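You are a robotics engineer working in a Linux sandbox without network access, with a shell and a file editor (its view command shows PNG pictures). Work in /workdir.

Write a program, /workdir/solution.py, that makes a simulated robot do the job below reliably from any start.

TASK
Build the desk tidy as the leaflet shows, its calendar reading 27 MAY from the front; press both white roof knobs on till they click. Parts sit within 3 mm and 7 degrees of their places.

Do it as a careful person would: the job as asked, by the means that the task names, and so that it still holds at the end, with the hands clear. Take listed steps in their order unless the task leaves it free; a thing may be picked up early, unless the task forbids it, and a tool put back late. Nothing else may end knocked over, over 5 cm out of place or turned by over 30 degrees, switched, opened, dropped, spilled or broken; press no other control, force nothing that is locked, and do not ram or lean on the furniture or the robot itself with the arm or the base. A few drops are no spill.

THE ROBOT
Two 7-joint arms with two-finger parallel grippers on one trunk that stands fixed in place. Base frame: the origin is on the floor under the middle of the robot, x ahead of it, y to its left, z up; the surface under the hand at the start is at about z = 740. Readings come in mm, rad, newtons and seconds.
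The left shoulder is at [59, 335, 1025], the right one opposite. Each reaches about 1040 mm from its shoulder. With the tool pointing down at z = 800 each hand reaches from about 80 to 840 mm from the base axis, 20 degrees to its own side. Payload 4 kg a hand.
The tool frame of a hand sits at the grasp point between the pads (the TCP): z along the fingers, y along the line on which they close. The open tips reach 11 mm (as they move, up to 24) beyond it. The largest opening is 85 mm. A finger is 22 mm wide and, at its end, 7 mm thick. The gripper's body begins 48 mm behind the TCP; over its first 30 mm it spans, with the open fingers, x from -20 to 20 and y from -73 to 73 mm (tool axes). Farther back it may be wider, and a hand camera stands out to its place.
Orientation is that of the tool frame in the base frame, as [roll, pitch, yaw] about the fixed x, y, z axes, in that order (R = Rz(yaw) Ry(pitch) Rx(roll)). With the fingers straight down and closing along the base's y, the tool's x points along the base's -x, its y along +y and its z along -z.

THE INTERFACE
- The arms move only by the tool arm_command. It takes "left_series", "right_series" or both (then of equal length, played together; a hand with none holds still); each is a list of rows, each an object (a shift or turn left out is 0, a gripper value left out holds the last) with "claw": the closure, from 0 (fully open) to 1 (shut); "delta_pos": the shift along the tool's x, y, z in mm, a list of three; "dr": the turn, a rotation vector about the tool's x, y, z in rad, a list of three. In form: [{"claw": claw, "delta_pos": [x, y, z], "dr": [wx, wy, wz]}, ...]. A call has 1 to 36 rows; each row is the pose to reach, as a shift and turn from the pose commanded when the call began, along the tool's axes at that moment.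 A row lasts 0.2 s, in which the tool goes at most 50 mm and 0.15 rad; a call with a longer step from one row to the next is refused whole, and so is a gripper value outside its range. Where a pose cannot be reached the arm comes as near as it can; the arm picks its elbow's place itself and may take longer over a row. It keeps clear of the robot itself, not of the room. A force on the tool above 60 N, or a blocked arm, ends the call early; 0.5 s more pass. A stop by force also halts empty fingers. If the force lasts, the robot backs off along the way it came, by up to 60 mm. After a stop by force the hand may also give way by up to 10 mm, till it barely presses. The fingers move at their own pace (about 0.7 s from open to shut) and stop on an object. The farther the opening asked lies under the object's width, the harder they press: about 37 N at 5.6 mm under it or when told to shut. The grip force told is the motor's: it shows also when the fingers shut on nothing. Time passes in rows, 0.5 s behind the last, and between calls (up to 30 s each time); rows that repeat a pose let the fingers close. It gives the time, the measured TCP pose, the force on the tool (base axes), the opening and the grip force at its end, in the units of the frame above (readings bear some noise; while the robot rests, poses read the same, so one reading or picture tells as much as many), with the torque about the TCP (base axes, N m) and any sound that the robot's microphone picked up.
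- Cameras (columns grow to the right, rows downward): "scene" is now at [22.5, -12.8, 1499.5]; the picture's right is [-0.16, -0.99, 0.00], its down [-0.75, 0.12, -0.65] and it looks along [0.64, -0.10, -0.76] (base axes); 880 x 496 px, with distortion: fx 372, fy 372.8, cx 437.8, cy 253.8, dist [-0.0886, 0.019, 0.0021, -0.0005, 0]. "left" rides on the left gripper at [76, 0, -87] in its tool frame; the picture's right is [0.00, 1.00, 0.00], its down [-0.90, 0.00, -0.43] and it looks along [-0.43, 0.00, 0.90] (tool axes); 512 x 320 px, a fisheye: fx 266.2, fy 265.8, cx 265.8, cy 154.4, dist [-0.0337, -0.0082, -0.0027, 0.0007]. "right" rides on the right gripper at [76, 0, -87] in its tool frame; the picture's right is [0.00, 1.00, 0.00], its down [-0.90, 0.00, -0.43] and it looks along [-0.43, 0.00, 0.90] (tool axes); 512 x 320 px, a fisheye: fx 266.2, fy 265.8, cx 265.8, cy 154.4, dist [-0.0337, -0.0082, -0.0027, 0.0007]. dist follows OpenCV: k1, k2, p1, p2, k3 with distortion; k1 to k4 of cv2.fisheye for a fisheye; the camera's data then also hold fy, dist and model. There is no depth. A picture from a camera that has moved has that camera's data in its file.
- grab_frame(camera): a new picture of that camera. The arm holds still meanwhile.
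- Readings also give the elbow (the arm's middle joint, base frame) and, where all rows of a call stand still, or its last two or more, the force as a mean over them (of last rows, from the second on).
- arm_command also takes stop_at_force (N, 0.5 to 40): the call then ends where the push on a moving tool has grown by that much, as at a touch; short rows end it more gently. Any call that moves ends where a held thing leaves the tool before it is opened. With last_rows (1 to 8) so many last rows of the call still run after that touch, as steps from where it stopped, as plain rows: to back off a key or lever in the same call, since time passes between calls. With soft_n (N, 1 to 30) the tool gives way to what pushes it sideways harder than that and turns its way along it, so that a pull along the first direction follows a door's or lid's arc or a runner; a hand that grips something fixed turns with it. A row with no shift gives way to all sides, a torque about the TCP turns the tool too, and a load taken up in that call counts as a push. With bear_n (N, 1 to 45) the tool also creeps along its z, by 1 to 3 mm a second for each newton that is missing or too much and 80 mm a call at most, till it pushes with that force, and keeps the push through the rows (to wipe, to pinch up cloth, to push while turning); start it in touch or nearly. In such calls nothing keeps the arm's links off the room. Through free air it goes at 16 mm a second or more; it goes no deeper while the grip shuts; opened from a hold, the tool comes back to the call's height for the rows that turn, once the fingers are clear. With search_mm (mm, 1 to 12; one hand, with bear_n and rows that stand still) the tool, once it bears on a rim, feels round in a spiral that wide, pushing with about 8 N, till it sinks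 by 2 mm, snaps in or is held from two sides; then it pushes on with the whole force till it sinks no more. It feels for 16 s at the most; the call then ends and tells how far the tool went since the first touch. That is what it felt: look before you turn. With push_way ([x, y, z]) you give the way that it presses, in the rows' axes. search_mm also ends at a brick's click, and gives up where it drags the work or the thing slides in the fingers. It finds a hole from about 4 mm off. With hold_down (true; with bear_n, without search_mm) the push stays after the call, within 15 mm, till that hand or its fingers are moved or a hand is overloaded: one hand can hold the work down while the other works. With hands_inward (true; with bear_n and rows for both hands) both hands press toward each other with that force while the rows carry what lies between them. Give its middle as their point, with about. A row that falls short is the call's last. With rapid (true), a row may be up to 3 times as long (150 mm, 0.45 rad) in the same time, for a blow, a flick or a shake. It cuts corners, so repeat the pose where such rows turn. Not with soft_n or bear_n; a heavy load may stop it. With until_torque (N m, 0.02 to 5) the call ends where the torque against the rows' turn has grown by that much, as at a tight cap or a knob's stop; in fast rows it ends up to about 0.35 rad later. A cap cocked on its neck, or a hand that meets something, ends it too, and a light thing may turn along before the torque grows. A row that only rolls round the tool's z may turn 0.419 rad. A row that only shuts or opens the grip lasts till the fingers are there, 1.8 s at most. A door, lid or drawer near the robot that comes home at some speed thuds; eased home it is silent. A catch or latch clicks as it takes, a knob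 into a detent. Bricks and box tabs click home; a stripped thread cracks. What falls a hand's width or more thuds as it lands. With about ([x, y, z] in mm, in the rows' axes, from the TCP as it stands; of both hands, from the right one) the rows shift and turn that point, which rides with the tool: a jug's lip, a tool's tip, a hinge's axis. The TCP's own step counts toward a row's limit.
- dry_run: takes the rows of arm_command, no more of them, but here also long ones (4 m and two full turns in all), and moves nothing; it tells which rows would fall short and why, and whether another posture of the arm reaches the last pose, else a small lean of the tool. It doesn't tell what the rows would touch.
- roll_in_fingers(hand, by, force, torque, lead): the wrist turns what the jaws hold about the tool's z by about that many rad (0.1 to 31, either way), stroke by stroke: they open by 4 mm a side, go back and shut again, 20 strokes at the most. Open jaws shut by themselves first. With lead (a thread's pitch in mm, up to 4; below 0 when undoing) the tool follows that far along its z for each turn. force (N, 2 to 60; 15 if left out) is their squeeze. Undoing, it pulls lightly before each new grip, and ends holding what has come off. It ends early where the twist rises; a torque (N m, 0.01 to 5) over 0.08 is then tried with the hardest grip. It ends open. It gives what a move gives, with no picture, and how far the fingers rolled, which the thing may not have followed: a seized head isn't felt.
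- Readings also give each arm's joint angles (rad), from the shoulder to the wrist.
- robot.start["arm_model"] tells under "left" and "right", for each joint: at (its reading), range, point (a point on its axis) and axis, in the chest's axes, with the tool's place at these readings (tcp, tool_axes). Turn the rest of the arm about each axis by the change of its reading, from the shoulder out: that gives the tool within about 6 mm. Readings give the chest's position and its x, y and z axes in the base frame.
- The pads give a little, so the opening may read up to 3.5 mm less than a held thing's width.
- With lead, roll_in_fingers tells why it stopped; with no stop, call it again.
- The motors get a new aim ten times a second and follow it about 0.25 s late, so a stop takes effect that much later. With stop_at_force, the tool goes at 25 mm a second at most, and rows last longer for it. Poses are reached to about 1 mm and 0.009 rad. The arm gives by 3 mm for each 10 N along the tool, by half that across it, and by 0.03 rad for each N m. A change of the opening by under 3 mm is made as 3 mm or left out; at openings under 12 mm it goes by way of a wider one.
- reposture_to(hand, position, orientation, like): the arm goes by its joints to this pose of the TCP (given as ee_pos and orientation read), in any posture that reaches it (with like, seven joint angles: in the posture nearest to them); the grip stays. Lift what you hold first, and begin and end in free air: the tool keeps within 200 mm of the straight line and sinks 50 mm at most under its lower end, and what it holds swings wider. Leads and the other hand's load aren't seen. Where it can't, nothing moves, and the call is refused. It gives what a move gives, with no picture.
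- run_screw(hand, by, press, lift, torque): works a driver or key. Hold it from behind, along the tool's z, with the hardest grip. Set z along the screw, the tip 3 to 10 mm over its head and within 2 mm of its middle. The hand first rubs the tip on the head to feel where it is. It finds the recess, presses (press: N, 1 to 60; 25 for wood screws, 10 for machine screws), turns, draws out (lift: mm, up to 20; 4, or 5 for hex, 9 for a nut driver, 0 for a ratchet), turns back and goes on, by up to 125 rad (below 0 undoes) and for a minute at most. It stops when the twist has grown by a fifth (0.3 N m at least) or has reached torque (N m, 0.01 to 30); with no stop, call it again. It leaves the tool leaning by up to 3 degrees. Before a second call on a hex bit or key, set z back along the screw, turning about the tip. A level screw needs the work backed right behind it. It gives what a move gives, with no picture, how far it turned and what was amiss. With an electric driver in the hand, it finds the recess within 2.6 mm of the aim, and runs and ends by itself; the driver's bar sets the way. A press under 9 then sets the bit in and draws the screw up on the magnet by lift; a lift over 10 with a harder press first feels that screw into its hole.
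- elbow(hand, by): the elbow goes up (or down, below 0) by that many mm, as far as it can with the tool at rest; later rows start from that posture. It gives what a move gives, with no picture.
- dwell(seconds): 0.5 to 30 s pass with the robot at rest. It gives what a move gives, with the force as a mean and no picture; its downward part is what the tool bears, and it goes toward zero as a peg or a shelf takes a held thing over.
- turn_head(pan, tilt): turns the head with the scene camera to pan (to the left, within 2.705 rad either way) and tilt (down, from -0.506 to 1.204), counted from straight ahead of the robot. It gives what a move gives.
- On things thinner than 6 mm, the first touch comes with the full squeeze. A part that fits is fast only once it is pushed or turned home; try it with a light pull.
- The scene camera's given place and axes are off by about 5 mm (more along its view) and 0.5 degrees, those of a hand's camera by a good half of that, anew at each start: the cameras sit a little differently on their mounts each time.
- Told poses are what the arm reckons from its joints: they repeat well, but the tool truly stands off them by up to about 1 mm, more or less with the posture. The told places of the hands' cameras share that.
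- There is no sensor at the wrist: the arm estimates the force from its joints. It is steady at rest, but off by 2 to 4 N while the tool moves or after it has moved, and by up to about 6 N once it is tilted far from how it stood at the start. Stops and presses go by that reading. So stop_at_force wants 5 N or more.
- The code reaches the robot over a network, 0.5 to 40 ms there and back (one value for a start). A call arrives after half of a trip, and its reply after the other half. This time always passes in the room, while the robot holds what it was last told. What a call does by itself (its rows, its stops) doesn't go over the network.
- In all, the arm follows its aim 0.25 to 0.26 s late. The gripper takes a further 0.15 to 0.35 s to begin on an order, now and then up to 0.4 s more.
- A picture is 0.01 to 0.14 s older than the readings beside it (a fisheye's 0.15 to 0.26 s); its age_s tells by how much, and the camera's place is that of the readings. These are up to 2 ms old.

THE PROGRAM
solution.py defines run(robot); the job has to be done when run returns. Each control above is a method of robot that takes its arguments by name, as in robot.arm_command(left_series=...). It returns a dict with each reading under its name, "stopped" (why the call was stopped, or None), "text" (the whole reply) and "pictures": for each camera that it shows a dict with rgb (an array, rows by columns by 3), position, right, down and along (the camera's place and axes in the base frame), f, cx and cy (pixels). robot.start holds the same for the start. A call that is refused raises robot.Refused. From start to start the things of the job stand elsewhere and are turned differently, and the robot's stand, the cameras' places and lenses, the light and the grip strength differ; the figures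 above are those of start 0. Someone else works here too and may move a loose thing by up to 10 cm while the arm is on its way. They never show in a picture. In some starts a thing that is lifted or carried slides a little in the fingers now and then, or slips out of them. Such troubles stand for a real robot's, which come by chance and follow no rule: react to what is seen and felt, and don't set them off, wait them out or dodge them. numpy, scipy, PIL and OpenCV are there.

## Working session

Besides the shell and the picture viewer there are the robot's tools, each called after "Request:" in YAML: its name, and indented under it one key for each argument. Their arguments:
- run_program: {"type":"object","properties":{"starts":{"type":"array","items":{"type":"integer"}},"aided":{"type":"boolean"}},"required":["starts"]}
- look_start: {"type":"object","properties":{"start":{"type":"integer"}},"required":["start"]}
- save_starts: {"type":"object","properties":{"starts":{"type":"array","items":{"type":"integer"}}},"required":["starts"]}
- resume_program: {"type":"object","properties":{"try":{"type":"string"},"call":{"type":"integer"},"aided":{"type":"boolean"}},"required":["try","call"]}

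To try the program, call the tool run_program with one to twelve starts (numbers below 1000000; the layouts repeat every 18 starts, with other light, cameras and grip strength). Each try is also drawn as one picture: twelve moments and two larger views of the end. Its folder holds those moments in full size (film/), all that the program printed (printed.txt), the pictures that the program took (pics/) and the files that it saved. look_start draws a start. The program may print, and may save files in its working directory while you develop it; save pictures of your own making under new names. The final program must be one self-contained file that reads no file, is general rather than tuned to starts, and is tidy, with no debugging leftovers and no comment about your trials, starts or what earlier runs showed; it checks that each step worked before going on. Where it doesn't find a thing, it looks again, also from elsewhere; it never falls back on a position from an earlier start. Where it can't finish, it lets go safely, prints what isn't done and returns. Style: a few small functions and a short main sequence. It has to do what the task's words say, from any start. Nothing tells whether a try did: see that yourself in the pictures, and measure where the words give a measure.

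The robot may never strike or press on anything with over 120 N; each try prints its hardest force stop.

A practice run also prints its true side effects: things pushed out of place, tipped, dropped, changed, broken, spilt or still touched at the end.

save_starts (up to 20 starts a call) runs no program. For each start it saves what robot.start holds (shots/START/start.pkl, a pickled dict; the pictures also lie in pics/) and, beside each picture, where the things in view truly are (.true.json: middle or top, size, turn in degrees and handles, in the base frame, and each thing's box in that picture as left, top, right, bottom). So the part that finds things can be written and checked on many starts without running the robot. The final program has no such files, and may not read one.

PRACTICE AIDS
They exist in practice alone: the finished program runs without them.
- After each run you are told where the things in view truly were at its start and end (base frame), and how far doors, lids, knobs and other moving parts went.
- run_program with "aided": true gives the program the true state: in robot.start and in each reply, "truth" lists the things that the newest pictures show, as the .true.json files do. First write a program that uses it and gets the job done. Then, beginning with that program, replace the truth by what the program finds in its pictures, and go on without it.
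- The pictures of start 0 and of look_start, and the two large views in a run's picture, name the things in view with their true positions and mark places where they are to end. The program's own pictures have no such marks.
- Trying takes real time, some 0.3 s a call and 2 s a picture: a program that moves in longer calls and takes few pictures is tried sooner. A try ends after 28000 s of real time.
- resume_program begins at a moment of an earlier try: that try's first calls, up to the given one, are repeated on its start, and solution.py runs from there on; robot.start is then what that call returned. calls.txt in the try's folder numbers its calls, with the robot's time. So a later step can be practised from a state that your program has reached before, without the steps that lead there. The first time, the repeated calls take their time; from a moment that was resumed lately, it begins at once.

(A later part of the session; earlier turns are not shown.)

```bash
cd /workdir/dev; cat src/17_parts.py src/20_vision.py
```

```text
# Printed marks as bitmaps: digits of 16 x 24 dots a mm apart, words of 48 x 12 dots 2/3 mm apart.
MARKS = {
    "0": "01800ff01ff83ffc7c3c781e781ef81ef81ef81ef81ff81ff81ff81ff81ff81ef81ef81e783e7c3c3ffc3ff80ff003c0",
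    "1": "01c007e00fe03fe07fe073e001e001e001e001e001e001e001e001e001e001e003e003e003f03ffe7fff7fff7fff7fff",
    "2": "000007f01ffc3ffe7c3e781e301f001e001e003e007e00fc01f803f007e00fc01f803f007e00ff00ffffffffffffffff",
    "3": "03c01ff83ffc7ffe7c3e781e001e001e003e00fc03f803f803fc007e003f001f301f781ff83f7fff7ffe3ffc1ff80000",
    "4": "00000078007c00fc01fc03fc03fc077c0e3c0e3c1c3c3c3c783c703cf03cf87effffffffffff00fe007e003e003e003c",
    "6": "00000ff01ff83ffc7c3c781c7800f000f000f3f0fff8fffcfc3ef81ef81ef01ff01ff81e781e7c3e3ffc1ffc0ff00180",
    "7": "ffffffffffffffff001f003e003c007c00f800f001f001e003e003c007c007c007800f800f800f800f800f800f800f80",
    "8": "07e01ff83ffc7c3e781e781e781e781e3c3c3ffc0ff00ff03ffc7c3e781ef81ff81ff81ff81f781e7c3e3ffc1ff807e0",
    "MAY": "00000020000001e1c070030001e3e0ff9f8003fff1ff3f8003fffffe3f0003fffffe3f00"
           "03fffffe3e0003ffffff3c0001ffffff3c0001ffff9e3c0001ff7f0c3c00001c0e000800",
    "JUNE": "07800ce0c7fc07cc1cf0effc03dc1cf8ef1801dc1cf8ef0001dc1cfcef0001dc1cffeffc"
            "01dc1cffeffc01dc1ce7ef00018c1ce7ef003f8f38e3ef803f87f8c3effe1e03e001c7fc",
    "JULY": "00c003c0081001ff07e01c3801ff07f01ef001ff87f00ff001ff87f007e001ff87f007c0"
            "01ff87f803c001ff8ff803c007fffffe03c00ff7fffe07c00fe3fffe07c00fc1f8f86180"}


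def printed(text, depth, normal, up=Z):
    """A printed face: its pose on the part and its marks at two dots a mm."""
    rows, scale = (24, 2) if len(text) == 1 else (12, 4 / 3)
    dots = np.unpackbits(np.frombuffer(bytes.fromhex(MARKS[text]), np.uint8)).reshape(rows, -1)
    marks = np.pad(cv2.resize(dots.astype(np.float32), None, fx=scale, fy=scale), 3)
    return aimed(depth * normal, normal, up), cv2.GaussianBlur(marks, (0, 0), 1)


Grip = namedtuple("Grip", "T width cost")


def grips(at, across, width, tilts=(0, 15, 30, 42), up=Z, play=11.0, cost=0.0):
    """Grips in a part's frame that close along across and reach down to at, leaning by each tilt either way."""
    found = []
    for tilt in sorted({side * t * DEG for t in tilts for side in (1, -1)}):
        back, rise = put(spin(across, tilt), up), 11 * np.sin(tilt)
        tips = at + abs(rise) * up - np.clip(rise, -play, play) * np.cross(across, up)
        found += [Grip(aimed(tips + back * tip_reach(width), -back, flip * across), width, cost + tilt ** 2)
                  for flip in (1, -1)]
    return found


@lru_cache
def spare_grips(shape):
    """Grips across a shape from each of its six sides: in the middle and near the ends, deep and less deep."""
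    solid = Shape([(*box, None) for box, colour in zip(shape.boxes, shape.colours) if colour])
    found = []
    for up, across in itertools.product([*AXES, *-AXES], AXES):
        if abs(up @ across) > 0.5:
            continue
        side = np.cross(across, up)
        s, a, h = (solid.frame @ np.c_[side, across, up]).T
        end = np.ptp(s) / 2 - 12
        for off in (0, -end, end) if end > 15 else (0,):
            at = (s.min() + s.max()) / 2 + off
            near, deepest = abs(s - at) < 11, h.min() + 1.5
            for height in {max(h[near].max() - depth, deepest) for depth in (17, 33 * (len(shape.boxes) > 1) or 17)}:
                span = a[near & (h > height + 1)]
                if np.ptp(span) < 80:
                    tips = side * at + up * height + across * (span.min() + span.max()) / 2
                    found += grips(tips, across, np.ptp(span), (0, 20, 35, 45, 55), up, max(end + 4 - abs(off), 3),
                                   0.5 + abs(off) / 30 + np.ptp(span) / 80)
    return found


ONE_WAY = [np.eye(4)]
TWO_WAYS = [np.eye(4), spin(Z, np.pi)]
BAR_WAYS = [S for S in CUBE_WAYS if S[0, 0]]


class Part(Body):
    """A piece of the kit, and how it goes into the tidy.

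    place is its pose there, same lists the turns of it that are as good, and holds the grips to set it with.
    way lists the poses, from its place, that it is led through; at the last one it is let go. With a push,
    it is then pushed home at that height. It is lined up with the part named in on, or else with the base.
    """

    def __init__(self, name, shape, place, holds, same=ONE_WAY, way=ONE_WAY, push=None, on=None, prints=()):
        super().__init__(shape)
        self.name, self.place, self.same, self.way, self.push, self.on = name, place, same, way, push, on
        self.holds = [hold._replace(T=S @ hold.T) for S in (same if len(same) > 2 else ONE_WAY) for hold in holds]
        self.prints, self.home, self.seat, self.lost_at, self.tried = prints, None, None, None, Counter()

    @property
    def grips(self):
        return self.holds + (spare_grips(self.shape) if len(self.shape.sharp) else [])

    @property
    def placed(self):
        return self.seat is not None

    @property
    def racked(self):
        return self.is_racked(self.T)

    def is_racked(self, T):
        """Whether it would stand, at this pose, in the holder that it came in."""
        return self.home is not None and misfit(T, self.home) < 30


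def rolled(x, z, angle, edge):
    """A shift, and a roll about the bottom edge at x = edge that lifts the other one."""
    return pose([x + edge, 0, z], Y * angle * DEG * np.sign(edge)) @ pose(-X * edge)


def kit():
    """The parts in the order of the leaflet."""
    sides = {"left": -1, "right": 1}
    cube_hold = grips(Z * 2, Y, 36, (0, 15))
    return [
        Part("back wall", BACK_WALL, pose(24 * Y), [g for x in (0, -57, 57) for g in grips([x, 0, 54], Y, 6, (0, 15, 30, 40, 50), cost=abs(x) / 30)],
             TWO_WAYS),
        *(Part(f"{n} tall wall", tall_wall(s), pose([40.5 * s, -1, 0]), grips(64 * Z, X, 6)) for n, s in sides.items()),
        *(Part(f"{n} end wall", END_WALL, pose([108.5 * s, -1, 0]), grips(52 * Z, X, 6)) for n, s in sides.items()),
        *(Part(f"{n} front panel", FRONT_PANEL, pose([80.5 * s, -26, 0], Z * np.pi * (s < 0)),
               grips([-6, 0, 52], Y, 6, (0, 15)) + grips([-6, 0, 58], Y, 6, (0, 15, 30), cost=1)) for n, s in sides.items()),
        *(Part(f"{n} divider", DIVIDER, pose([74.5 * s, -1, 0]),
               grips(53 * Z, X, 6) + grips(58 * Z, X, 6, cost=1), TWO_WAYS) for n, s in sides.items()),
        Part("drawer", DRAWER, pose(-8.5 * Y), grips([0, -17.5, 4], X, 63, (15, 25, 35), play=0), push=1.5,
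             way=[pose(-28 * Y) @ W for W in (rolled(2, 28, 7, -31.5), rolled(2, 22, 7, -31.5), rolled(-0.8, 22, 7, -31.5),
                                              pose([-0.8, 0, 22]), pose([0, 0, 15]), pose())]),
        Part("shelf", SHELF, pose([0, -9, 26]), grips([0, 11.45, 19], Y, 5.9, (0,)),
             way=[pose([0, -6, 0])], push=1.5),
        Part("green bar", bar("green"), pose([0, -6.5, 38]), grips(Z * -4, Y, 12, (0, 15)), BAR_WAYS, [pose(-21 * Y)], 5.5, "shelf"),
        Part("blue bar", bar("blue"), pose([0, -18.5, 38]), grips(Z * -0.3, Y, 12, (0, 15)), BAR_WAYS, [pose(-12.5 * Y)], 5.5, "shelf"),
        Part("white bar", bar("white"), pose([0, -30.5, 38]), grips(Z * 1.5, Y, 12, (0,)), way=[pose([0, -1.2, 5])],
             push=5.5, on="shelf", prints=[printed("MAY", 6, -Y), printed("JUNE", 6, Z, Y), printed("JULY", 6, Y)]),
        Part("pink cube", cube("pink"), pose([-18.5, -19, 62]), cube_hold, on="shelf", way=[pose([4, -1, 50]), pose([4, -1, 4]), pose([-0.3, -1, 4]), pose([-0.3, -1, 0])],
             prints=[printed("2", 18, -Y), printed("0", 18, Z, Y), printed("1", 18, -X), printed("3", 18, X),
                     printed("4", 18, Y)]),
        Part("cream cube", cube("cream"), pose([18.5, -19, 62]), cube_hold, on="shelf", way=[pose([0, -1, 0])],
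             prints=[printed("7", 18, -Y), printed("6", 18, Z, Y), printed("0", 18, -X), printed("1", 18, X),
                     printed("2", 18, Y), printed("8", 18, -Z, -Y)]),
        Part("roof", ROOF, pose([0, -10, 84]), grips(Z * -4, Y, 58, (0, 15, 30)) + grips(Z * 1.5, Y, 58, (0, 15), cost=1.5),
             TWO_WAYS),
        *(Part(f"{n} knob", KNOB, pose([40.5 * s, -10, 97.3]), grips(-5.8 * Z, Y, 16.7),
               [spin(Z, a * DEG) for a in range(0, 360, 30)], on="roof") for n, s in sides.items()),
        Part("flower", flower(), pose([0, -10, 90]), grips(20 * Z, Y, 6), TWO_WAYS, on="roof")]


# How the flat parts come packed in their rack.
RACKED = {"left end wall": pose([-110, 0, 0]), "left divider": pose([-66, 0, -8]), "left tall wall": pose([-22, 0, 0]),
          "right end wall": pose([22, 0, 0]), "right divider": pose([66, 0, -8]), "right tall wall": pose([110, 0, 0]),
          "left front panel": pose([-79.2, -92, -8], Z * np.pi), "right front panel": pose([20.9, -92, -8]),
          "flower": pose([105, -92, 0])}


# ---------------------------------------------------------------- seeing

# Each colour as log(r / g) and log(b / g) off grey, and its least and greatest brightness over the table's.
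COLOURS = {"table": (-0.13, 0.09, 0.3, 9), "blue": (-0.42, 0.38, 0, 9), "green": (-0.34, -0.38, 0, 9),
           "teal": (-0.76, -0.06, 0, 9), "pink": (0.43, 0.15, 0, 9), "purple": (0.25, 0.5, 0, 9),
           "wood": (0.15, -0.29, 0, 9), "cream": (0.08, -0.2, 0, 9), "yellow": (0.18, -0.75, 0, 9),
           "orange": (0.5, -0.55, 0, 9), "white": (0, -0.02, 0, 9), "paper": (0.02, -0.05, 0.55, 9),
           "shaded white": (0.12, -0.16, 0, 1.1), "dark": (-0.02, 0.03, 0, 0.85)}


class Camera(Body):
    """What a camera's views share: the small error of its mount, and how it shows grey and the table."""

    def __init__(self):
        super().__init__(None, np.eye(4))
        self.grey, self.bright = None, None


def picture_pose(picture):
    u, _, vt = np.linalg.svd(np.c_[picture["right"], picture["down"], picture["along"]])
    return pose(picture["position"], u @ vt)


class View:
    """A picture with the camera's pose and lens, and the robot's hands and their loads that stand in it."""

    def __init__(self, picture, told, camera, hands=(), loads=()):
        self.told, self.camera, self.hands, self.loads = told, camera, hands, loads
        self.focal = np.array([picture["f"], picture.get("fy", picture["f"])])
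        self.centre = np.array([picture["cx"], picture["cy"]])
        self.dist = np.asarray(picture.get("dist", np.zeros(5)), float)
        self.fisheye = picture.get("model") == "fisheye"
        self.rgb = cv2.GaussianBlur(picture["rgb"].astype(np.float32), (0, 0), 0.6)
        self.logs, self.maps = np.log(self.rgb + 4), {}
        self.top = np.log(np.maximum(np.percentile(self.rgb, 99.8, axis=(0, 1)), 0.8 * max(self.rgb.max(), 245)) + 4)
        if camera.grey is None:
            self.balance()

    @property
    def T(self):
        return self.told @ self.camera.T

    @property
    def eye(self):
        return self.T[:3, 3]

    def seen_from(self, frame):
        """The same view with all poses given in another frame, for looking at the hands' loads."""
        view = copy.copy(self)
        view.told, view.loads = inv(frame) @ self.told, ()
        view.hands = [Body(hand.shape, inv(frame) @ hand.T) for hand in self.hands]
        return view

    def lens(self, q):
        """Pixels of points in the camera's own frame."""
        xy, z, k = q[..., :2], q[..., 2:], self.dist
        if self.fisheye:
            r = np.linalg.norm(xy, axis=-1, keepdims=True) + 1e-9
            t = np.minimum(np.arctan2(r, z), 1.4)
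            xy = xy / r * t * np.polyval([*k[3::-1], 1], t * t)
        else:
            xy = np.clip(xy / np.maximum(z, 1e-3), -2, 2)
            r2 = (xy ** 2).sum(-1, keepdims=True)
            xy = xy * (np.polyval([k[4], k[1], k[0], 1], r2) + 2 * xy @ k[[3, 2], None]) + r2 * k[[3, 2]]
        return xy * self.focal + self.centre

    def pixels(self, points):
        return self.lens(put(inv(self.T), points))

    def slope(self, points):
        """Pixels per mm along the base's axes, as (n, 2, 3)."""
        uv = self.pixels(points[..., None, :] + np.r_[AXES, -AXES] / 2)
        return np.swapaxes(uv[..., :3, :] - uv[..., 3:, :], -1, -2)

    def sees(self, points, bodies=()):
        uv = self.pixels(points)
        ok = (uv > 4).all(1) & (uv < np.array(self.rgb.shape[1::-1]) - 5).all(1)
        if self.fisheye:
            ok &= np.linalg.norm(uv - self.centre, axis=1) < 245
        for body in [*self.hands, *self.loads, *bodies]:
            ok[ok] = ~body.hides(points[ok], self.eye)
        return ok

    def sample(self, uv, image=None):
        return cv2.remap(self.rgb if image is None else image, np.ascontiguousarray(uv, np.float32), None,
                         cv2.INTER_LINEAR, borderMode=cv2.BORDER_REPLICATE)

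    def balance(self):
        """Learns the camera's colour cast from the bluer part of the table, where it is not overexposed."""
        spots = np.mgrid[340:800:10, -350:400:10, TABLE_TOP:TABLE_TOP + 1].reshape(3, -1).T
        logs = self.sample(self.pixels(spots[self.sees(spots)])[None], self.logs)[0]
        blue = logs[:, 2] - logs[:, 0]
        self.camera.bright = np.median(logs[blue >= np.percentile(blue, 60)])
        blue[(logs > self.top - 0.05).any(1)] = -9
        table = np.median(logs[blue >= np.percentile(blue, 70)], axis=0)
        self.camera.grey = table[[0, 2]] - table[1] - [-0.15, 0.11]

    def likeness(self, colour):
        """For each pixel, how well it shows the colour, from 0 to 1."""
        if colour not in self.maps:
            *hue, least, most = COLOURS[colour]
            tint = np.insert(hue + self.camera.grey, 1, 0)
            top = self.top + (0 if colour in ("wood", "cream") else 9)
            k = (tint - top).argmin()
            hue, seen = (logs[..., [0, 2]] - logs[..., [1]] - self.camera.grey
                         for logs in (np.minimum(self.logs[..., [k]] + tint - tint[k], top), self.logs))
            size = np.linalg.norm(hue, axis=-1, keepdims=True) + 1e-6
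            depth = np.clip((seen * hue).sum(-1, keepdims=True) / size ** 2, 0.7, 1.4)
            like = np.exp(-((seen - depth * hue) ** 2 / (0.085 + 0.1 * size) ** 2).sum(-1))
            like *= np.clip((top[k] - self.logs[..., k]) / 0.06, 0, 1)
            light = np.exp(self.logs.mean(-1) - self.camera.bright)
            like *= (light > least) & (light < most)
            if colour == "white":
                around = cv2.medianBlur(self.rgb[..., 0].astype(np.uint8), 91 if self.fisheye else 21)
                like *= np.clip((self.logs[..., 0] - np.log(around + 4.0) - 0.03) / 0.12, 0, 1)
                like = np.maximum(like, 0.6 * self.fisheye * self.likeness("shaded white"))
            self.maps[colour] = like.astype(np.float32)
        return self.maps[colour]

    def cover(self, bodies, rim=0.0, colours=None):
        """The pixels that the bodies cover, or only their boxes of some colours."""
        mask = np.zeros(self.rgb.shape[:2], np.float32)
        for body in bodies:
< truncated lines 270-271 >
...50)]))
                q = q[q[:, 2] > 0.2 * np.linalg.norm(q, axis=1)]
                if len(q) and (colours is None or colour in colours):
                    cv2.fillConvexPoly(mask, cv2.convexHull(self.lens(q).round().astype(np.int32)), 1)
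        return mask

    def unexplained(self, colour, known):
        """For each pixel, how well it shows the colour where none of the known bodies accounts for that."""
        alike = [c for c in COLOURS if np.hypot(*np.subtract(COLOURS[c], COLOURS[colour])[:2]) < 0.33]
        covered = self.cover(known, 1.5 if self.fisheye else 5, {*alike} - {"table", "dark"})
        return np.minimum(2 * self.likeness(colour), 1) * (1 - covered) * (1 - self.cover(known, 20, ["paper"]))

    def grain(self, blur):
        """Edge strength and direction about each pixel, as a vector at twice the edge's angle."""
        if blur not in self.maps:
            gx, gy = (cv2.Sobel(self.rgb, cv2.CV_32F, i, 1 - i) / 4 for i in (1, 0))
            twice = np.dstack([(gy * gy - gx * gx).sum(-1), -2 * (gx * gy).sum(-1)])
            floor = (10 + 0.1 * self.rgb.mean(-1, keepdims=True)) ** 2
            twice /= np.linalg.norm(twice, axis=-1, keepdims=True) + floor
            self.maps[blur] = cv2.GaussianBlur(twice, (0, 0), blur)
        return self.maps[blur]

    def edge_points(self, body, bodies):
        """The body's edge points that are in sight, in its own frame."""
        edges = body.shape.outline(put(inv(body.T), self.eye))
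        return edges[self.sees(put(body.T, edges[:, :3]), bodies)]

    def face_points(self, body, bodies):
        """The body's surface points that face the camera in plain sight, and their colours."""
        faces, colours = body.shape.faces
        points, normals = put(body.T, faces[:, :3]), faces[:, 3:] @ body.T[:3, :3].T
        ok = ((self.eye - points) * normals).sum(1) > 0.3 * np.linalg.norm(self.eye - points, axis=1)
        ok[ok] = self.sees(points[ok], bodies)
        return points[ok], colours[ok]

    def traces(self, T, edges):
        """Edge points in the base frame, with their slopes and their directions in the picture."""
        points = put(T, edges[:, :3])
        slope = self.slope(points)
        tangent = np.einsum("nij,nj->ni", slope, edges[:, 3:] @ T[:3, :3].T)
        return points, slope, tangent / (np.linalg.norm(tangent, axis=1, keepdims=True) + 1e-9)

    def nearest_edges(self, uv, tangent, reach):
        """Offsets across each edge point to the likeliest picture edge, and their strength (0 to 1)."""
        t = np.arange(-reach - 1.5, reach + 1.6, 0.5)
        line = uv[:, None] + t[:, None] * (tangent[:, ::-1] * [-1, 1])[:, None]
        profile = sum(self.sample(line + s * tangent[:, None]) for s in (-1.5, -0.5, 0.5, 1.5)) / 4
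        step = np.linalg.norm(profile[:, 3:] - profile[:, :-3], axis=2)
        t = t[1:-2] + 0.25
        a, b, c = step[:, :-2], step[:, 1:-1], step[:, 2:]
        floor = 4 + 0.04 * profile.mean((1, 2))[:, None]
        strength = np.where((b > a) & (b >= c) & (b > floor), b / (b + 3 * floor), 0)
        best = (strength * np.exp(-(t[1:-1] / reach) ** 2)).argmax(1)
        a, b, c, strength = (v[np.arange(len(uv)), best] for v in (a, b, c, strength))
        return t[1:-1][best] + 0.25 * (a - c) / np.minimum(a - 2 * b + c, -1e-6), strength


def motion_terms(across, points, T):
    """Pixels per shift and turn of the frame T, along its own axes."""
    g = across @ T[:3, :3]
    return np.c_[g, np.cross(put(inv(T), points), g)]


def fit(views, bodies, free, others=(), reaches=(5, 4, 3, 2, 1.5, 1.5)):
    """Moves bodies and camera mounts till the models' edges lie on those in the pictures.

    free maps each of them to its leeway (three shifts, three turns); others only hide things.
    Returns for each body which of its edge points in sight lie on a picture edge.
    """
    index = {thing: slice(6 * i, 6 * i + 6) for i, thing in enumerate(free)}
    first = {thing: thing.local for thing in free}
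    prior = 1 / np.concatenate([np.broadcast_to(s, 6) for s in free.values()]) ** 2
    for k, reach in enumerate(reaches):
        if k % 3 == 0:
            shown = {(v, b): v.edge_points(b, [*bodies, *others]) for v in views for b in bodies}
        A, y, strengths, agree = [np.zeros((0, len(prior)))], [[]], [[]], {b: [[]] for b in bodies}
        for (view, body), edges in shown.items():
            if len(edges):
                points, slope, tangent = view.traces(body.T, edges)
                offset, strength = view.nearest_edges(view.pixels(points), tangent, reach)
                across = np.einsum("ni,nij->nj", tangent[:, ::-1] * [-1, 1], slope)
                rows = np.zeros((len(points), len(prior)))
                for thing in {body, body.parent} & set(free):
                    rows[:, index[thing]] = motion_terms(across, points, thing.T)
                if view.camera in free:
                    rows[:, index[view.camera]] = -motion_terms(across, points, view.T)
                A.append(rows), y.append(offset), strengths.append(strength)
                agree[body].append((strength > 0) & (np.abs(offset) < 0.8))
        A, y, strengths = np.vstack(A), np.concatenate(y), np.concatenate(strengths)
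        drift = np.concatenate([twist(inv(first[thing]) @ thing.local) for thing in free])
        step = np.zeros(len(prior))
        for scale in (reach, reach / 2, reach / 4, reach / 4):
            w = 4 * strengths / (1 + ((y - A @ step) / scale) ** 2) ** 2
            step = np.linalg.solve(A.T * w @ A + np.diag(prior), A.T @ (w * y) - prior * drift)
        for thing, i in index.items():
            thing.local = thing.local @ pose(step[i][:3], step[i][3:])
    return [np.concatenate(agree[body]) for body in bodies]


def share(agreements):
    """The share of edge points that lie on a picture edge; a handful of points counts for little."""
    points = np.concatenate(agreements)
    return points.sum() / max(len(points), 12)


def match(view, bodies, shifts=np.zeros((1, 3)), others=(), blur=1.0):
    """How well the bodies, shifted by each of the shifts, agree with the picture's colours and edges."""
    def under(points, slope, image):
        return view.sample(view.pixels(points)[:, None] + np.swapaxes(slope @ shifts.T, 1, 2), image)

    hues, lines = [np.zeros((2, len(shifts)))], [np.zeros((4, len(shifts)))]
    for body in bodies:
        points, colours = view.face_points(body, [*bodies, *others])
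        for colour in set(colours):
            some = points[colours == colour][::1 + len(points) // 100]
            hues.append(under(some, view.slope(some), view.likeness(colour)))
        edges = view.edge_points(body, [*bodies, *others])
        if len(edges):
            points, slope, t = view.traces(body.T, edges[::1 + len(edges) // 120])
            twice = np.c_[t[:, 0] ** 2 - t[:, 1] ** 2, 2 * t[:, 0] * t[:, 1]]
            lines.append(np.maximum(np.einsum("nsk,nk->ns", under(points, slope, view.grain(blur)), twice), 0))
    return np.vstack(hues).mean(0) * np.vstack(lines).mean(0)


def search(view, bodies, starts, span, others=()):
    """Slides the first body, with its children, about each start pose; gives (score, pose), best first."""
    root, kept, found = bodies[0], bodies[0].local, []
    size = max(2 * np.linalg.norm(starts[0][:3, 3] - view.eye) / view.focal[0], span / 8)
    n = int(span / size + 0.01)
    shifts = size * np.mgrid[-n:n + 1, -n:n + 1, 0:1].reshape(3, -1).T
    for T in starts:
        root.T = T
        scores = match(view, bodies, shifts, others, blur=1.0 if span < 8 * size else 2.0)
        found.append((scores.max(), pose(shifts[scores.argmax()]) @ T))
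    root.local = kept
    return sorted(found, key=lambda f: -f[0])


def blobs(view, like, shape, rest, table):
    """Places on the table, as (score, place), where a map of the picture shows a patch like a shape at any heading."""
    cell, corners = 3, put(rest, shape.corners)
    level = corners[:, 2].mean()
    grid = np.moveaxis(np.mgrid[-400:400:cell, -600:600:cell, 0:1][..., 0], 0, -1) + [*table.T[:2, 3], level]
    behind = view.eye + (grid - view.eye) * (view.eye[2] - TABLE_TOP) / (view.eye[2] - level)
    seen = view.sees(grid.reshape(-1, 3)).reshape(grid.shape[:2])
    seen &= (np.abs(put(inv(table.T), behind)[..., :2]) < TABLE.hi[:2] - 12).all(-1)
    flat, best = view.sample(view.pixels(grid), like) * seen, -np.inf
    slant = np.average(grid, (0, 1), flat + 1e-9 * seen + 1e-15) - view.eye
    for turn in np.arange(0, np.pi, np.pi / 18):
        p = put(spin(Z, turn), corners - corners.mean(0))
        p = (p - p[:, 2:] * np.clip(slant / slant[2], -1.5, 1.5))[:, 1::-1] / cell
        half = int(np.abs(p).max()) + 5
        inner = np.zeros((2 * half + 1, 2 * half + 1))
        cv2.fillConvexPoly(inner, cv2.convexHull((p + half).round().astype(np.int32)), 1)
        rim = cv2.dilate(inner, np.ones((7, 7))) - inner
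        best = np.maximum(best, cv2.filter2D(flat, -1, inner / inner.sum() - 0.7 * rim / rim.sum()))
    peaks = np.argwhere((best == cv2.dilate(best, np.ones((13, 13)))) & (best > 0.02))
    return sorted(((best[i, j], grid[i, j]) for i, j in peaks), key=lambda peak: -peak[0])


def evidence(view, shape, table, known):
    """For each of a shape's colours a map: 1 where it shows unexplained, -1 where it lacks and nothing may hide it."""
    standing = [*view.hands, *(body for body in known if body.shape.colours[0] != "dark")]
    over_table, plain = np.pad(view.cover([table], 25)[1:-1, 1:-1], 1), 1 - view.cover(standing)
    return [over_table * (view.unexplained(colour, known) - plain * np.maximum(1 - 2 * view.likeness(colour), 0))
            for colour in np.unique(shape.faces[1])]


def aspect_match(view, maps, grain, shape, poses, near):
    """How much of the maps the shape covers at each pose, and how well its edges run along the picture's."""
    def pixels(points):
        return view.lens(points @ np.swapaxes(M[:, :3, :3], 1, 2) + M[:, None, :3, 3])

    M = inv(view.T) @ poses
    eyes = -np.einsum("nji,nj->ni", M[:, :3, :3], M[:, :3, 3]) - shape.middle
    points, colours, areas, edges = (table[(eyes @ SIGHTS.T).argmax(1)] for table in shape.aspects)
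    uv, nearness = pixels(points), np.minimum(((view.eye - near) ** 2).sum() / (eyes ** 2).sum(1), 1.5)
    score = sum(view.sample(uv, layer) * (colours == i) for i, layer in enumerate(maps)).mean(1) * areas * nearness
    if grain is not None:
        uv = pixels(edges[..., :3])
        twice = np.exp(2j * np.angle((pixels(edges[..., :3] + edges[..., 3:]) - uv) @ [1, 1j]))
        score += 3 * np.maximum((view.sample(uv, grain) @ [1, -1j] * twice).real, 0).mean(1) * np.clip(score, 0, 0.6)
    return score


def jostled(poses, about, shift, angle, random):
    """The poses, each shifted and turned at random about one of its own points."""
    moves, sizes = np.tile(np.eye(4), (len(poses), 1, 1)), random.uniform(0.2, 1, (len(poses), 1))
    moves[:, :3, :3] = Rotation.from_rotvec(random.normal(0, angle, (len(poses), 3)) * sizes).as_matrix()
    moves[:, :3, 3] = random.normal(0, shift, (len(poses), 3)) * sizes
    return poses @ pose(about) @ moves @ pose(-about)


def locate(views, shape, near, table, known):
    """Poses of any tilt near a place in which a shape fills the unexplained patches of its colours, best first."""
    def scores(poses, size):
        each = [aspect_match(view, [cv2.GaussianBlur(layer, (0, 0), 1 + 3 * size) for layer in layers],
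                             view.grain(0.6 + 6 * size) if size < 0.5 else None, shape, poses, near)
                for view, layers in zip(views, maps)]
        lowest = (poses[:, 2, :3] @ shape.box_corners.T).min(1) + poses[:, 2, 3] - TABLE_TOP
        astray = np.maximum(abs(lowest - 52) - 53, np.linalg.norm(poses[:, :3] @ [*shape.middle, 1] - near, axis=1) - 120)
        return (np.mean(each, 0) + np.min(each, 0)) / 2 - 0.05 * np.maximum(astray, 0)

    random, maps = np.random.default_rng(0), [evidence(view, shape, table, known) for view in views]
    poses = jostled(np.tile(pose(near + 15 * Z - shape.middle), (8000, 1, 1)), shape.middle, 45, 9, random)
    poses, angle = poses[np.argsort(-scores(poses, 1))], min(40 / shape.size.max(), 0.7)
    for count, size in (200, 1), (80, 0.5), (40, 0.35), (0, 0.3), (25, 0.2), (15, 0.08):
        poses = poses[:count] if count else np.array([T @ S for T in poses[:8] for S in [np.eye(4), *shape.flips[0]]])
        for _ in range(7):
            tries = np.r_[poses, jostled(np.tile(poses, (15, 1, 1)), shape.middle, 14 * size, angle * size, random)]
            values = scores(tries, size).reshape(16, -1)
            poses = tries.reshape(16, -1, 4, 4)[values.argmax(0), np.arange(len(poses))][np.argsort(-values.max(0))]
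    NOTE("locate", values.max())
    distinct = [T for i, T in enumerate(poses) if all(misfit(T, U) > 8 for U in poses[:i])]
    return distinct[:4] if values.max() > 0.12 else []


def hue_share(views, body, others):
    """How well the body's faces show their colours in the views, from 0 to 1."""
    found = [np.zeros(2)]
    for view in views:
        points, colours = view.face_points(body, [body, *others])
        found += [view.sample(view.pixels(points[colours == c])[None], view.likeness(c))[0] for c in set(colours)]
    return np.concatenate(found).mean()


def legibility(views, body, prints, others):
    """How well the marks on the body's faces agree with the prints, each (pose of the face, bitmap)."""
    total = 0.0
    for view, (face, marks) in itertools.product(views, prints):
        T, (h, w) = body.T @ face, marks.shape
        facing = T[:3, 2] @ unit(view.eye - T[:3, 3])
        row, column = np.mgrid[:h, :w]
        points = put(T, np.dstack([column - (w - 1) / 2, (h - 1) / 2 - row, 0 * row]) / 2)
        if facing > 0.3 and view.sees(points[::h - 1, ::w - 1].reshape(-1, 3), others).all():
            ink = cv2.morphologyEx(view.sample(view.pixels(points), view.logs).mean(-1), cv2.MORPH_BLACKHAT, np.ones((15, 15)))
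            total += facing * (cv2.matchTemplate(ink, marks[2:-2, 2:-2], cv2.TM_CCOEFF_NORMED).max() ** 3 - 0.3)
    return total


def hole_in(views, centre):
    """The direction in which a knob's hole shows as a dark spot; straight down if it does not show."""
    ways = Rotation.from_euler("ZY", np.c_[np.arange(900) * 2.4, np.arccos(np.linspace(-0.7, 1, 900))])
    spots = np.stack([ways.apply(p) for p in [7.3 * Z, *ring(6.9 * Z, Z, 4.5, 8)[:, :3]]], 1)
    total = np.zeros(len(spots))
    for view in views:
        facing = spots @ unit(view.eye - centre) / KNOB.radius
        shade = view.sample(view.pixels(centre + spots), view.logs).mean(-1)
        depth = np.where(facing[:, 1:] > 0.45, shade[:, 1:], 9).min(1) - shade[:, 0]
        total += np.where((facing[:, 0] > 0.4) & view.sees(centre + spots[:, 0]), depth - 0.1, 0)
    NOTE("hole", total.max(), unit(spots[total.argmax(), 0]))
    return unit(spots[total.argmax(), 0]) if total.max() > 0.6 else -Z
```

```bash
cd /workdir/dev; cat src/30_arm.py src/40_desk.py
```

```text
# ---------------------------------------------------------------- the arms

UPPER_ARM, FOREARM, HAND = 420.8, 314.3, 309.5
JOINT_LOW = np.array([-2.9, -1.9, -3.0, 0.16, -1.75, -1.95, -2.8])
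JOINT_HIGH = np.array([2.9, 1.9, 3.0, 2.42, 1.75, 1.95, 2.8])
OPEN = 85
BACK_OFF = 70
LINKS = [Shape([], blunt=[(-50, 50, -50, 50, -40, length + 40, None)]) for length in (UPPER_ARM, FOREARM)]


class Arm:
    """One arm with its gripper and camera."""

    def __init__(self, robot, name):
        self.robot, self.name = robot, name
        self.side = 1 if name == "left" else -1
        self.signs = np.array([-self.side, 1, self.side, 1, self.side, 1, self.side])
        self.shoulder = np.array(robot.start["chest position"]) + [60, 330 * self.side, 0]
        self.rest = aimed([210, 410 * self.side, 1050], -Z, -Y)
        self.clicks = 0
        self.read(robot.start)
        self.aim, self.held, self.span = self.T, None, 0
        self.mount = inv(self.T) @ picture_pose(robot.start["pictures"][name])
        self.camera = Camera()

    def read(self, reply):
        turn = Rotation.from_euler("xyz", reply[self.name + "_orientation"]).as_matrix()
        self.T = pose(reply[self.name + "_ee_pos"], turn)
        self.q = np.array(reply[self.name + "_joint angles"]) * self.signs
        self.width = reply[self.name + "_grip_width"]
        self.force = np.array(reply[self.name + "_contact_force"])
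        self.stop, self.reply = reply.get("stopped"), reply
        self.clicks += any(sound in str(reply.get("heard")) for sound in ("click", "snap"))

    def posture(self, T):
        """Joint angles with the elbow up for one pose or many; NaN where they would near a limit or the head."""
        wrist = T[..., :3, 3] - HAND * T[..., :3, 2]
        d = wrist - self.shoulder
        span = np.linalg.norm(d, axis=-1)
        bend = np.arccos(np.clip((span ** 2 - UPPER_ARM ** 2 - FOREARM ** 2) / (2 * UPPER_ARM * FOREARM), -1, 1))
        lean = np.arccos(d[..., 2] / span) - np.arctan2(FOREARM * np.sin(bend), UPPER_ARM + FOREARM * np.cos(bend))
        swing = np.arctan2(d[..., 1], d[..., 0])
        forearm = Rotation.from_euler("ZY", np.c_[swing.ravel(), np.ravel(lean + bend)]).inv().as_matrix()
        M = forearm.reshape(T[..., :3, :3].shape) @ T[..., :3, :3] * [-1, -1, 1]
        s = np.where(M[..., 0, 2] > 0, 1, -1)
        q = np.stack([swing, lean, 0 * s, bend, np.arctan2(s * M[..., 1, 2], s * M[..., 0, 2]),
                      s * np.arccos(np.clip(M[..., 2, 2], -1, 1)), np.arctan2(s * M[..., 2, 1], -s * M[..., 2, 0])], -1)
        ok = ((q > JOINT_LOW) & (q < JOINT_HIGH)).all(-1) & (np.abs(q[..., 5]) > 0.25)
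        ok &= np.hypot(wrist[..., 0] + 60, wrist[..., 1]) > 140
        return np.where(ok[..., None], q, np.nan)

    def chain(self, q):
        """The poses of the upper arm, the forearm and the tool at joint angles q."""
        upper = pose(self.shoulder) @ spin(Z, q[0]) @ spin(Y, q[1]) @ spin(Z, q[2])
        fore = upper @ pose(Z * UPPER_ARM, Y * q[3])
        return upper, fore, fore @ pose(Z * FOREARM, Z * q[4]) @ spin(Y, q[5]) @ pose(Z * HAND, Z * (q[6] + np.pi))

    def strain(self, T):
        """How awkward poses are for this arm; infinite where they are out of reach."""
        bend, roll, pitch, twirl = np.moveaxis(self.posture(T)[..., 3:], -1, 0)
        over = np.stack([0.3 - bend, 0.6 - bend, bend - 2.1, abs(roll) - 0.6, 0.7 - pitch, pitch - 1.7, abs(twirl) - 1.9], -1)
        return np.nan_to_num(np.maximum(over, 0) @ [20, 4, 3, 1, 2, 4, 1] + 0.1 * abs(twirl), nan=np.inf, posinf=np.inf)

    def detour(self, T):
        """The largest joint turn from here to each pose."""
        return np.nan_to_num(np.abs(self.posture(T) - self.q).max(-1))

    def lifted(self, T, height):
        """The pose raised to a height, and shifted toward the shoulder or away if it must be."""
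        inward = unit((self.shoulder - T[:3, 3]) * [1, 1, 0])
        tries = [pose(inward * d + Z * (height - T[2, 3])) @ T for d in (0, 30, -30, 60, -60, 100, 150)]
        return next((U for U in tries if self.strain(U) < np.inf), T)

    def bodies(self, T, width=None):
        """The hand and what it holds, with the tool at T."""
        hand = Body(gripper(round(self.width if width is None else width)), T)
        return [hand, Body(self.held.shape, T @ self.held.local)] if self.held else [hand]

    def limbs(self, q, width=None):
        """The whole arm at joint angles q."""
        *links, tool = self.chain(q)
        return [*map(Body, LINKS, links), *self.bodies(tool, width)]

    def jump(self, T, q=None, splits=3):
        """Goes by the joints, through free air; a way that the robot refuses is taken in halves."""
        q = self.posture(T) if q is None else q
        try:
            self.read(self.robot.reposture_to(hand=self.name, position=T[:3, 3].tolist(),
                                              orientation=Rotation.from_matrix(T[:3, :3]).as_euler("xyz").tolist(),
                                              like=(q * self.signs).tolist()))
        except self.robot.Refused:
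            if not splits:
                raise Mishap(f"the {self.name} arm finds no way") from None
            half = (self.q + q) / 2
            self.jump(self.chain(half)[2], half, splits - 1)
            return self.jump(T, q, splits - 1)
        self.aim = self.T if self.stop else T
        self.check_hold()
        if self.stop:
            raise Mishap(f"the {self.name} arm was stopped")

    def move(self, *poses, step=30.0, width=None, **options):
        """Goes straight from pose to pose; returns whether the last one was reached without a stop."""
        path = [self.aim]
        for T in poses:
            distance, angle = apart(path[-1], T)
            path += between(path[-1], T, int(max(distance / step, angle / min(0.1, step / 80))) + 1)
        claw = {} if width is None else {"claw": float(np.clip(1 - width / OPEN, 0, 1))}
        for i in range(0, len(path) - 1, 36):
            leg = path[i:i + 37]
            shifts = [twist(inv(self.aim) @ T).tolist() for T in leg[1:]]
            rows = [{"delta_pos": d[:3], "dr": d[3:], **claw} for d in shifts]
            self.read(self.robot.arm_command(**{self.name + "_series": rows}, **options))
            if "out of reach" in self.reply["text"] and misfit(self.T, leg[-1]) > 4:
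                self.stop = self.stop or "out of reach"
            if self.stop:
                line = [T for A, B in zip(leg, leg[1:]) for T in between(A, B, 20)]
                self.aim = min(line, key=lambda T: np.linalg.norm(T[:3] - self.T[:3]))
                self.aim = self.aim if apart(self.aim, self.T)[0] < 3 else self.T
                break
            self.aim = leg[-1]
        self.check_hold()
        return not self.stop

    def feel(self, *poses, force=10):
        """Goes slowly, and stops at a touch."""
        return self.move(*poses, step=2.5, stop_at_force=force)

    def press(self, force):
        """Presses straight down till it bears with a force."""
        self.move(raised(self.aim, -32), step=1.6, stop_at_force=force)

    def check_hold(self):
        """Notices the loss of the held part, which is then looked for under the hand."""
        part = self.held
        if part and ("left the tool" in (self.stop or "") or self.width < max(self.span - 4, 1)):
            self.release()
            part.local, part.lost_at = None, part.middle
            raise Mishap("it slipped out of the fingers")

    def release(self):
        part, self.held = self.held, None
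        part.parent, part.local = None, part.T

    def grip(self, width):
        self.move(self.aim, width=width)


# ---------------------------------------------------------------- the desk: what is where, and moving about

STILL = [0.01] * 3 + [1e-4] * 3
MOUNT = [3, 3, 3, 0.006, 0.006, 0.006]


class Desk:
    """Both arms, and all that is known to stand on the table."""

    def __init__(self, robot):
        self.robot, self.head = robot, Camera()
        self.arms = [Arm(robot, name) for name in HANDS]
        self.table, self.leaflet, self.mat, self.rack, self.stand, self.base = (
            Body(shape) for shape in (TABLE, LEAFLET, MAT, RACK, STAND, BASE))
        self.walls = Body(WALLS, np.eye(4), self.table)
        self.parts = {part.name: part for part in kit()}

    def other(self, arm):
        return self.arms[arm is self.arms[0]]

    @property
    def clicks(self):
        return sum(arm.clicks for arm in self.arms)

    def tidy(self):
        return [self.base, *(part for part in self.parts.values() if part.placed)]

    def things(self, *without):
        """What stands on the table, as far as it has been found."""
        every = [self.leaflet, self.mat, self.rack, self.stand, self.base, *self.parts.values()]
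        without = [*without, *(arm.held for arm in self.arms)]
        return [body for body in every if body.local is not None and body not in without]

    def goal(self, part):
        under = self.parts.get(part.on)
        return (under.T @ inv(under.place) if under else self.base.T) @ part.place

    def floor(self, point):
        """The height of the table, or of the mat on it, under a point."""
        on_mat = self.mat.local is not None and MAT.holds(put(inv(self.mat.T), point) * [1, 1, 0] + Z)
        return TABLE_TOP + MAT.hi[2] * on_mat

    def room(self, bodies, *without, enough=25.0):
        """The least distance from the bodies to anything in the room."""
        fixed = [self.table, self.walls] if self.table.local is not None else []
        return min(body.clearance(self.things(*without) + fixed, enough) for body in bodies)

    def free_space(self, *without):
        """A function that tells how far points on the table are from its edge and from the things on it."""
        cell, corner = 3, self.table.T[:2, 3] - 900
        free = np.zeros((600, 600), np.uint8)
        for body in [self.table, *self.things(*without)]:
            outline = (put(body.T, body.shape.corners)[:, :2] - corner) / cell
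            cv2.fillConvexPoly(free, cv2.convexHull(outline.round().astype(np.int32)), int(body is self.table))
        gaps = cell * cv2.distanceTransform(free, cv2.DIST_L2, 5).T
        return lambda points: gaps[tuple(np.moveaxis((points[..., :2] - corner) / cell + 0.5, -1, 0).astype(int))]

    def headroom(self, shape, T, *without, gap=15.0):
        """How far a shape at T has to rise till it can be carried off."""
        for rise in range(150, -1, -3):
            if self.room([Body(shape, raised(T, rise))], *without, enough=gap) < gap:
                return rise + 3
        return 0

    def lift(self, part):
        """How far a part is to be lifted to be over its neighbours."""
        near = [body for body in self.things(part, self.leaflet) if part.clearance([body], 45) < 45]
        top = max([TABLE_TOP, *(put(body.T, body.shape.corners)[:, 2].max() for body in near)])
        return max(top - put(part.T, part.shape.corners)[:, 2].min() + 15, 35)

    def arm_room(self, arm, q, width=None, enough=25.0):
        """The least room that an arm has at joint angles q; it keeps a wider berth of the other arm."""
        if np.isnan(q).any():
            return -np.inf
        limbs, others = arm.limbs(q, width), self.other(arm).limbs(self.other(arm).q)
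        enough = min(limb.clearance(others, 1.6 * enough) for limb in limbs) / 1.6
        return self.room(limbs[2:], enough=enough)

    def crowds(self, arm, T):
        """Whether an arm with its tool at T comes near the other one at its rest."""
        other = self.other(arm)
        others = other.limbs(other.posture(other.rest))[:3]
        return min(limb.clearance(others, 40) for limb in arm.limbs(np.nan_to_num(arm.posture(T)))) < 40

    def swept_room(self, arm, start, end):
        """The least room along a move by the joints."""
        count = int(np.nan_to_num(np.abs(end - start) @ [25, 25, 10, 20, 12, 12, 6])) + 3
        return min(self.arm_room(arm, q) for q in np.linspace(start, end, count))

    def travel(self, arm, T, width=None):
        """Takes the hand through free air to T, over whatever is in the way; an idle other arm makes way first."""
        if T is not arm.rest:
            self.make_way(arm)
        if width is not None and abs(arm.width - width) > 3:
            arm.grip(width)
        wanted, best = min(self.arm_room(arm, arm.q), self.arm_room(arm, arm.posture(T)), 22) - 4, (-np.inf, [])
        for (inward, back), height in itertools.product(((0, 0), (0, 110), (90, 0)), (0, 860, 910, 960, 1010, 1070)):
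            ends = [U if U is arm.rest else pose(unit((arm.shoulder - U[:3, 3]) * [1, 1, 0]) * inward) @ U @ pose(-Z * back)
                    for U in (arm.aim, T)]
            route = [arm.lifted(U, max(height, U[2, 3])) for U in ends if inward or back or U[2, 3] < height] + [T]
            joints = [arm.q, *map(arm.posture, route)]
            room = min(self.swept_room(arm, *leg) for leg in zip(joints, joints[1:]))
            best = max(best, (room, route), key=lambda b: b[0])
            if room >= wanted:
                break
        NOTE("travel", arm.name, len(best[1]), best[0], wanted) if best[0] < wanted else None
        if best[0] < min(wanted, 3) or not best[1]:
            raise Mishap(f"the {arm.name} arm has no free way")
        for U in best[1]:
            arm.jump(U)

    def park(self, arm):
        if arm.aim is not arm.rest:
            self.travel(arm, arm.rest)
            arm.aim = arm.rest

    def make_way(self, arm):
        if not self.other(arm).held:
            self.park(self.other(arm))

    def viewpoints(self, arm, body, distance, variety=1.0, keep_off=()):
        """Tool poses from which the hand's camera sees a body well, each as unlike those before it as is handy."""
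        self.make_way(arm)
        other = self.other(arm)
        choices = np.array(list(itertools.product((1, 1.15, 1.3, 1.5), range(0, 360, 30), (15, 33, 48, 62), range(0, 360, 20))))
        eyes = np.tile(np.eye(4), (len(choices), 1, 1))
        eyes[:, :3, :3] = Rotation.from_euler("ZYZ", choices[:, [3, 2, 1]] - [0, 180, 0], degrees=True).as_matrix()
        eyes[:, :3, 3] = body.middle - eyes[:, :3, 2] * distance * choices[:, :1]
        shown = np.resize(body.exposure(eyes[:72, :3, 3], [*self.things(body), other.bodies(other.T)[0]]), len(eyes))
        tools = eyes @ inv(arm.mount)
        joints = arm.posture(tools)
        costs = (0.5 * arm.strain(tools) + 0.3 * arm.detour(tools) + 2 * (1 + tools[:, 2, 2])
                 + 4 * choices[:, 0] + abs(choices[:, 2] - 33) / 40 + 8 * (1 - np.minimum(shown, 0.8)) ** 2)
        costs[~(joints[:, 5] > 0.35) | (tools[:, 2, 2] > -0.5) | (shown < 0.1)] = np.inf
        novelty = np.full(len(tools), 1.7)
        while costs.min() < np.inf:
            i = np.argmin(costs - variety * novelty)
            T, costs[i] = tools[i], np.inf
            if arm.bodies(T, OPEN)[0].clearance(keep_off, 35) >= 35 and self.arm_room(arm, joints[i], OPEN, 28) >= 28:
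                yield T
                novelty = np.minimum(novelty, Rotation.from_matrix(T[:3, :3].T @ tools[:, :3, :3]).magnitude())

    def stereo(self, arm, baseline=50):
        """Two pictures: one from here and one from a step aside."""
        views = [self.look(arm)]
        steps = [pose(put(spin(Z, a * DEG), X * baseline) + 10 * Z) @ arm.aim for a in range(0, 360, 45)]
        across = [abs((T[:3, 3] - arm.aim[:3, 3]) @ arm.aim[:3, 1]) / baseline for T in steps]
        costs = [arm.strain(T) - self.arm_room(arm, arm.posture(T)) / 2 - 3 * a for T, a in zip(steps, across)]
        if min(costs) < 0:
            arm.move(steps[np.argmin(costs)])
            views.append(self.look(arm))
        return views

    def look(self, arm):
        """A picture from a hand's camera."""
        arm.read(self.robot.dwell(seconds=0.5))
        self.other(arm).read(arm.reply)
        for each in self.arms:
            each.check_hold()
        picture = self.robot.grab_frame(camera=arm.name)["pictures"][arm.name]
        hands = [Body(gripper(round(a.width), 1), a.T) for a in self.arms]
        loads = [Body(a.held.shape, a.held.T) for a in self.arms if a.held]
        return View(picture, arm.T @ arm.mount, arm.camera, hands, loads)
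```

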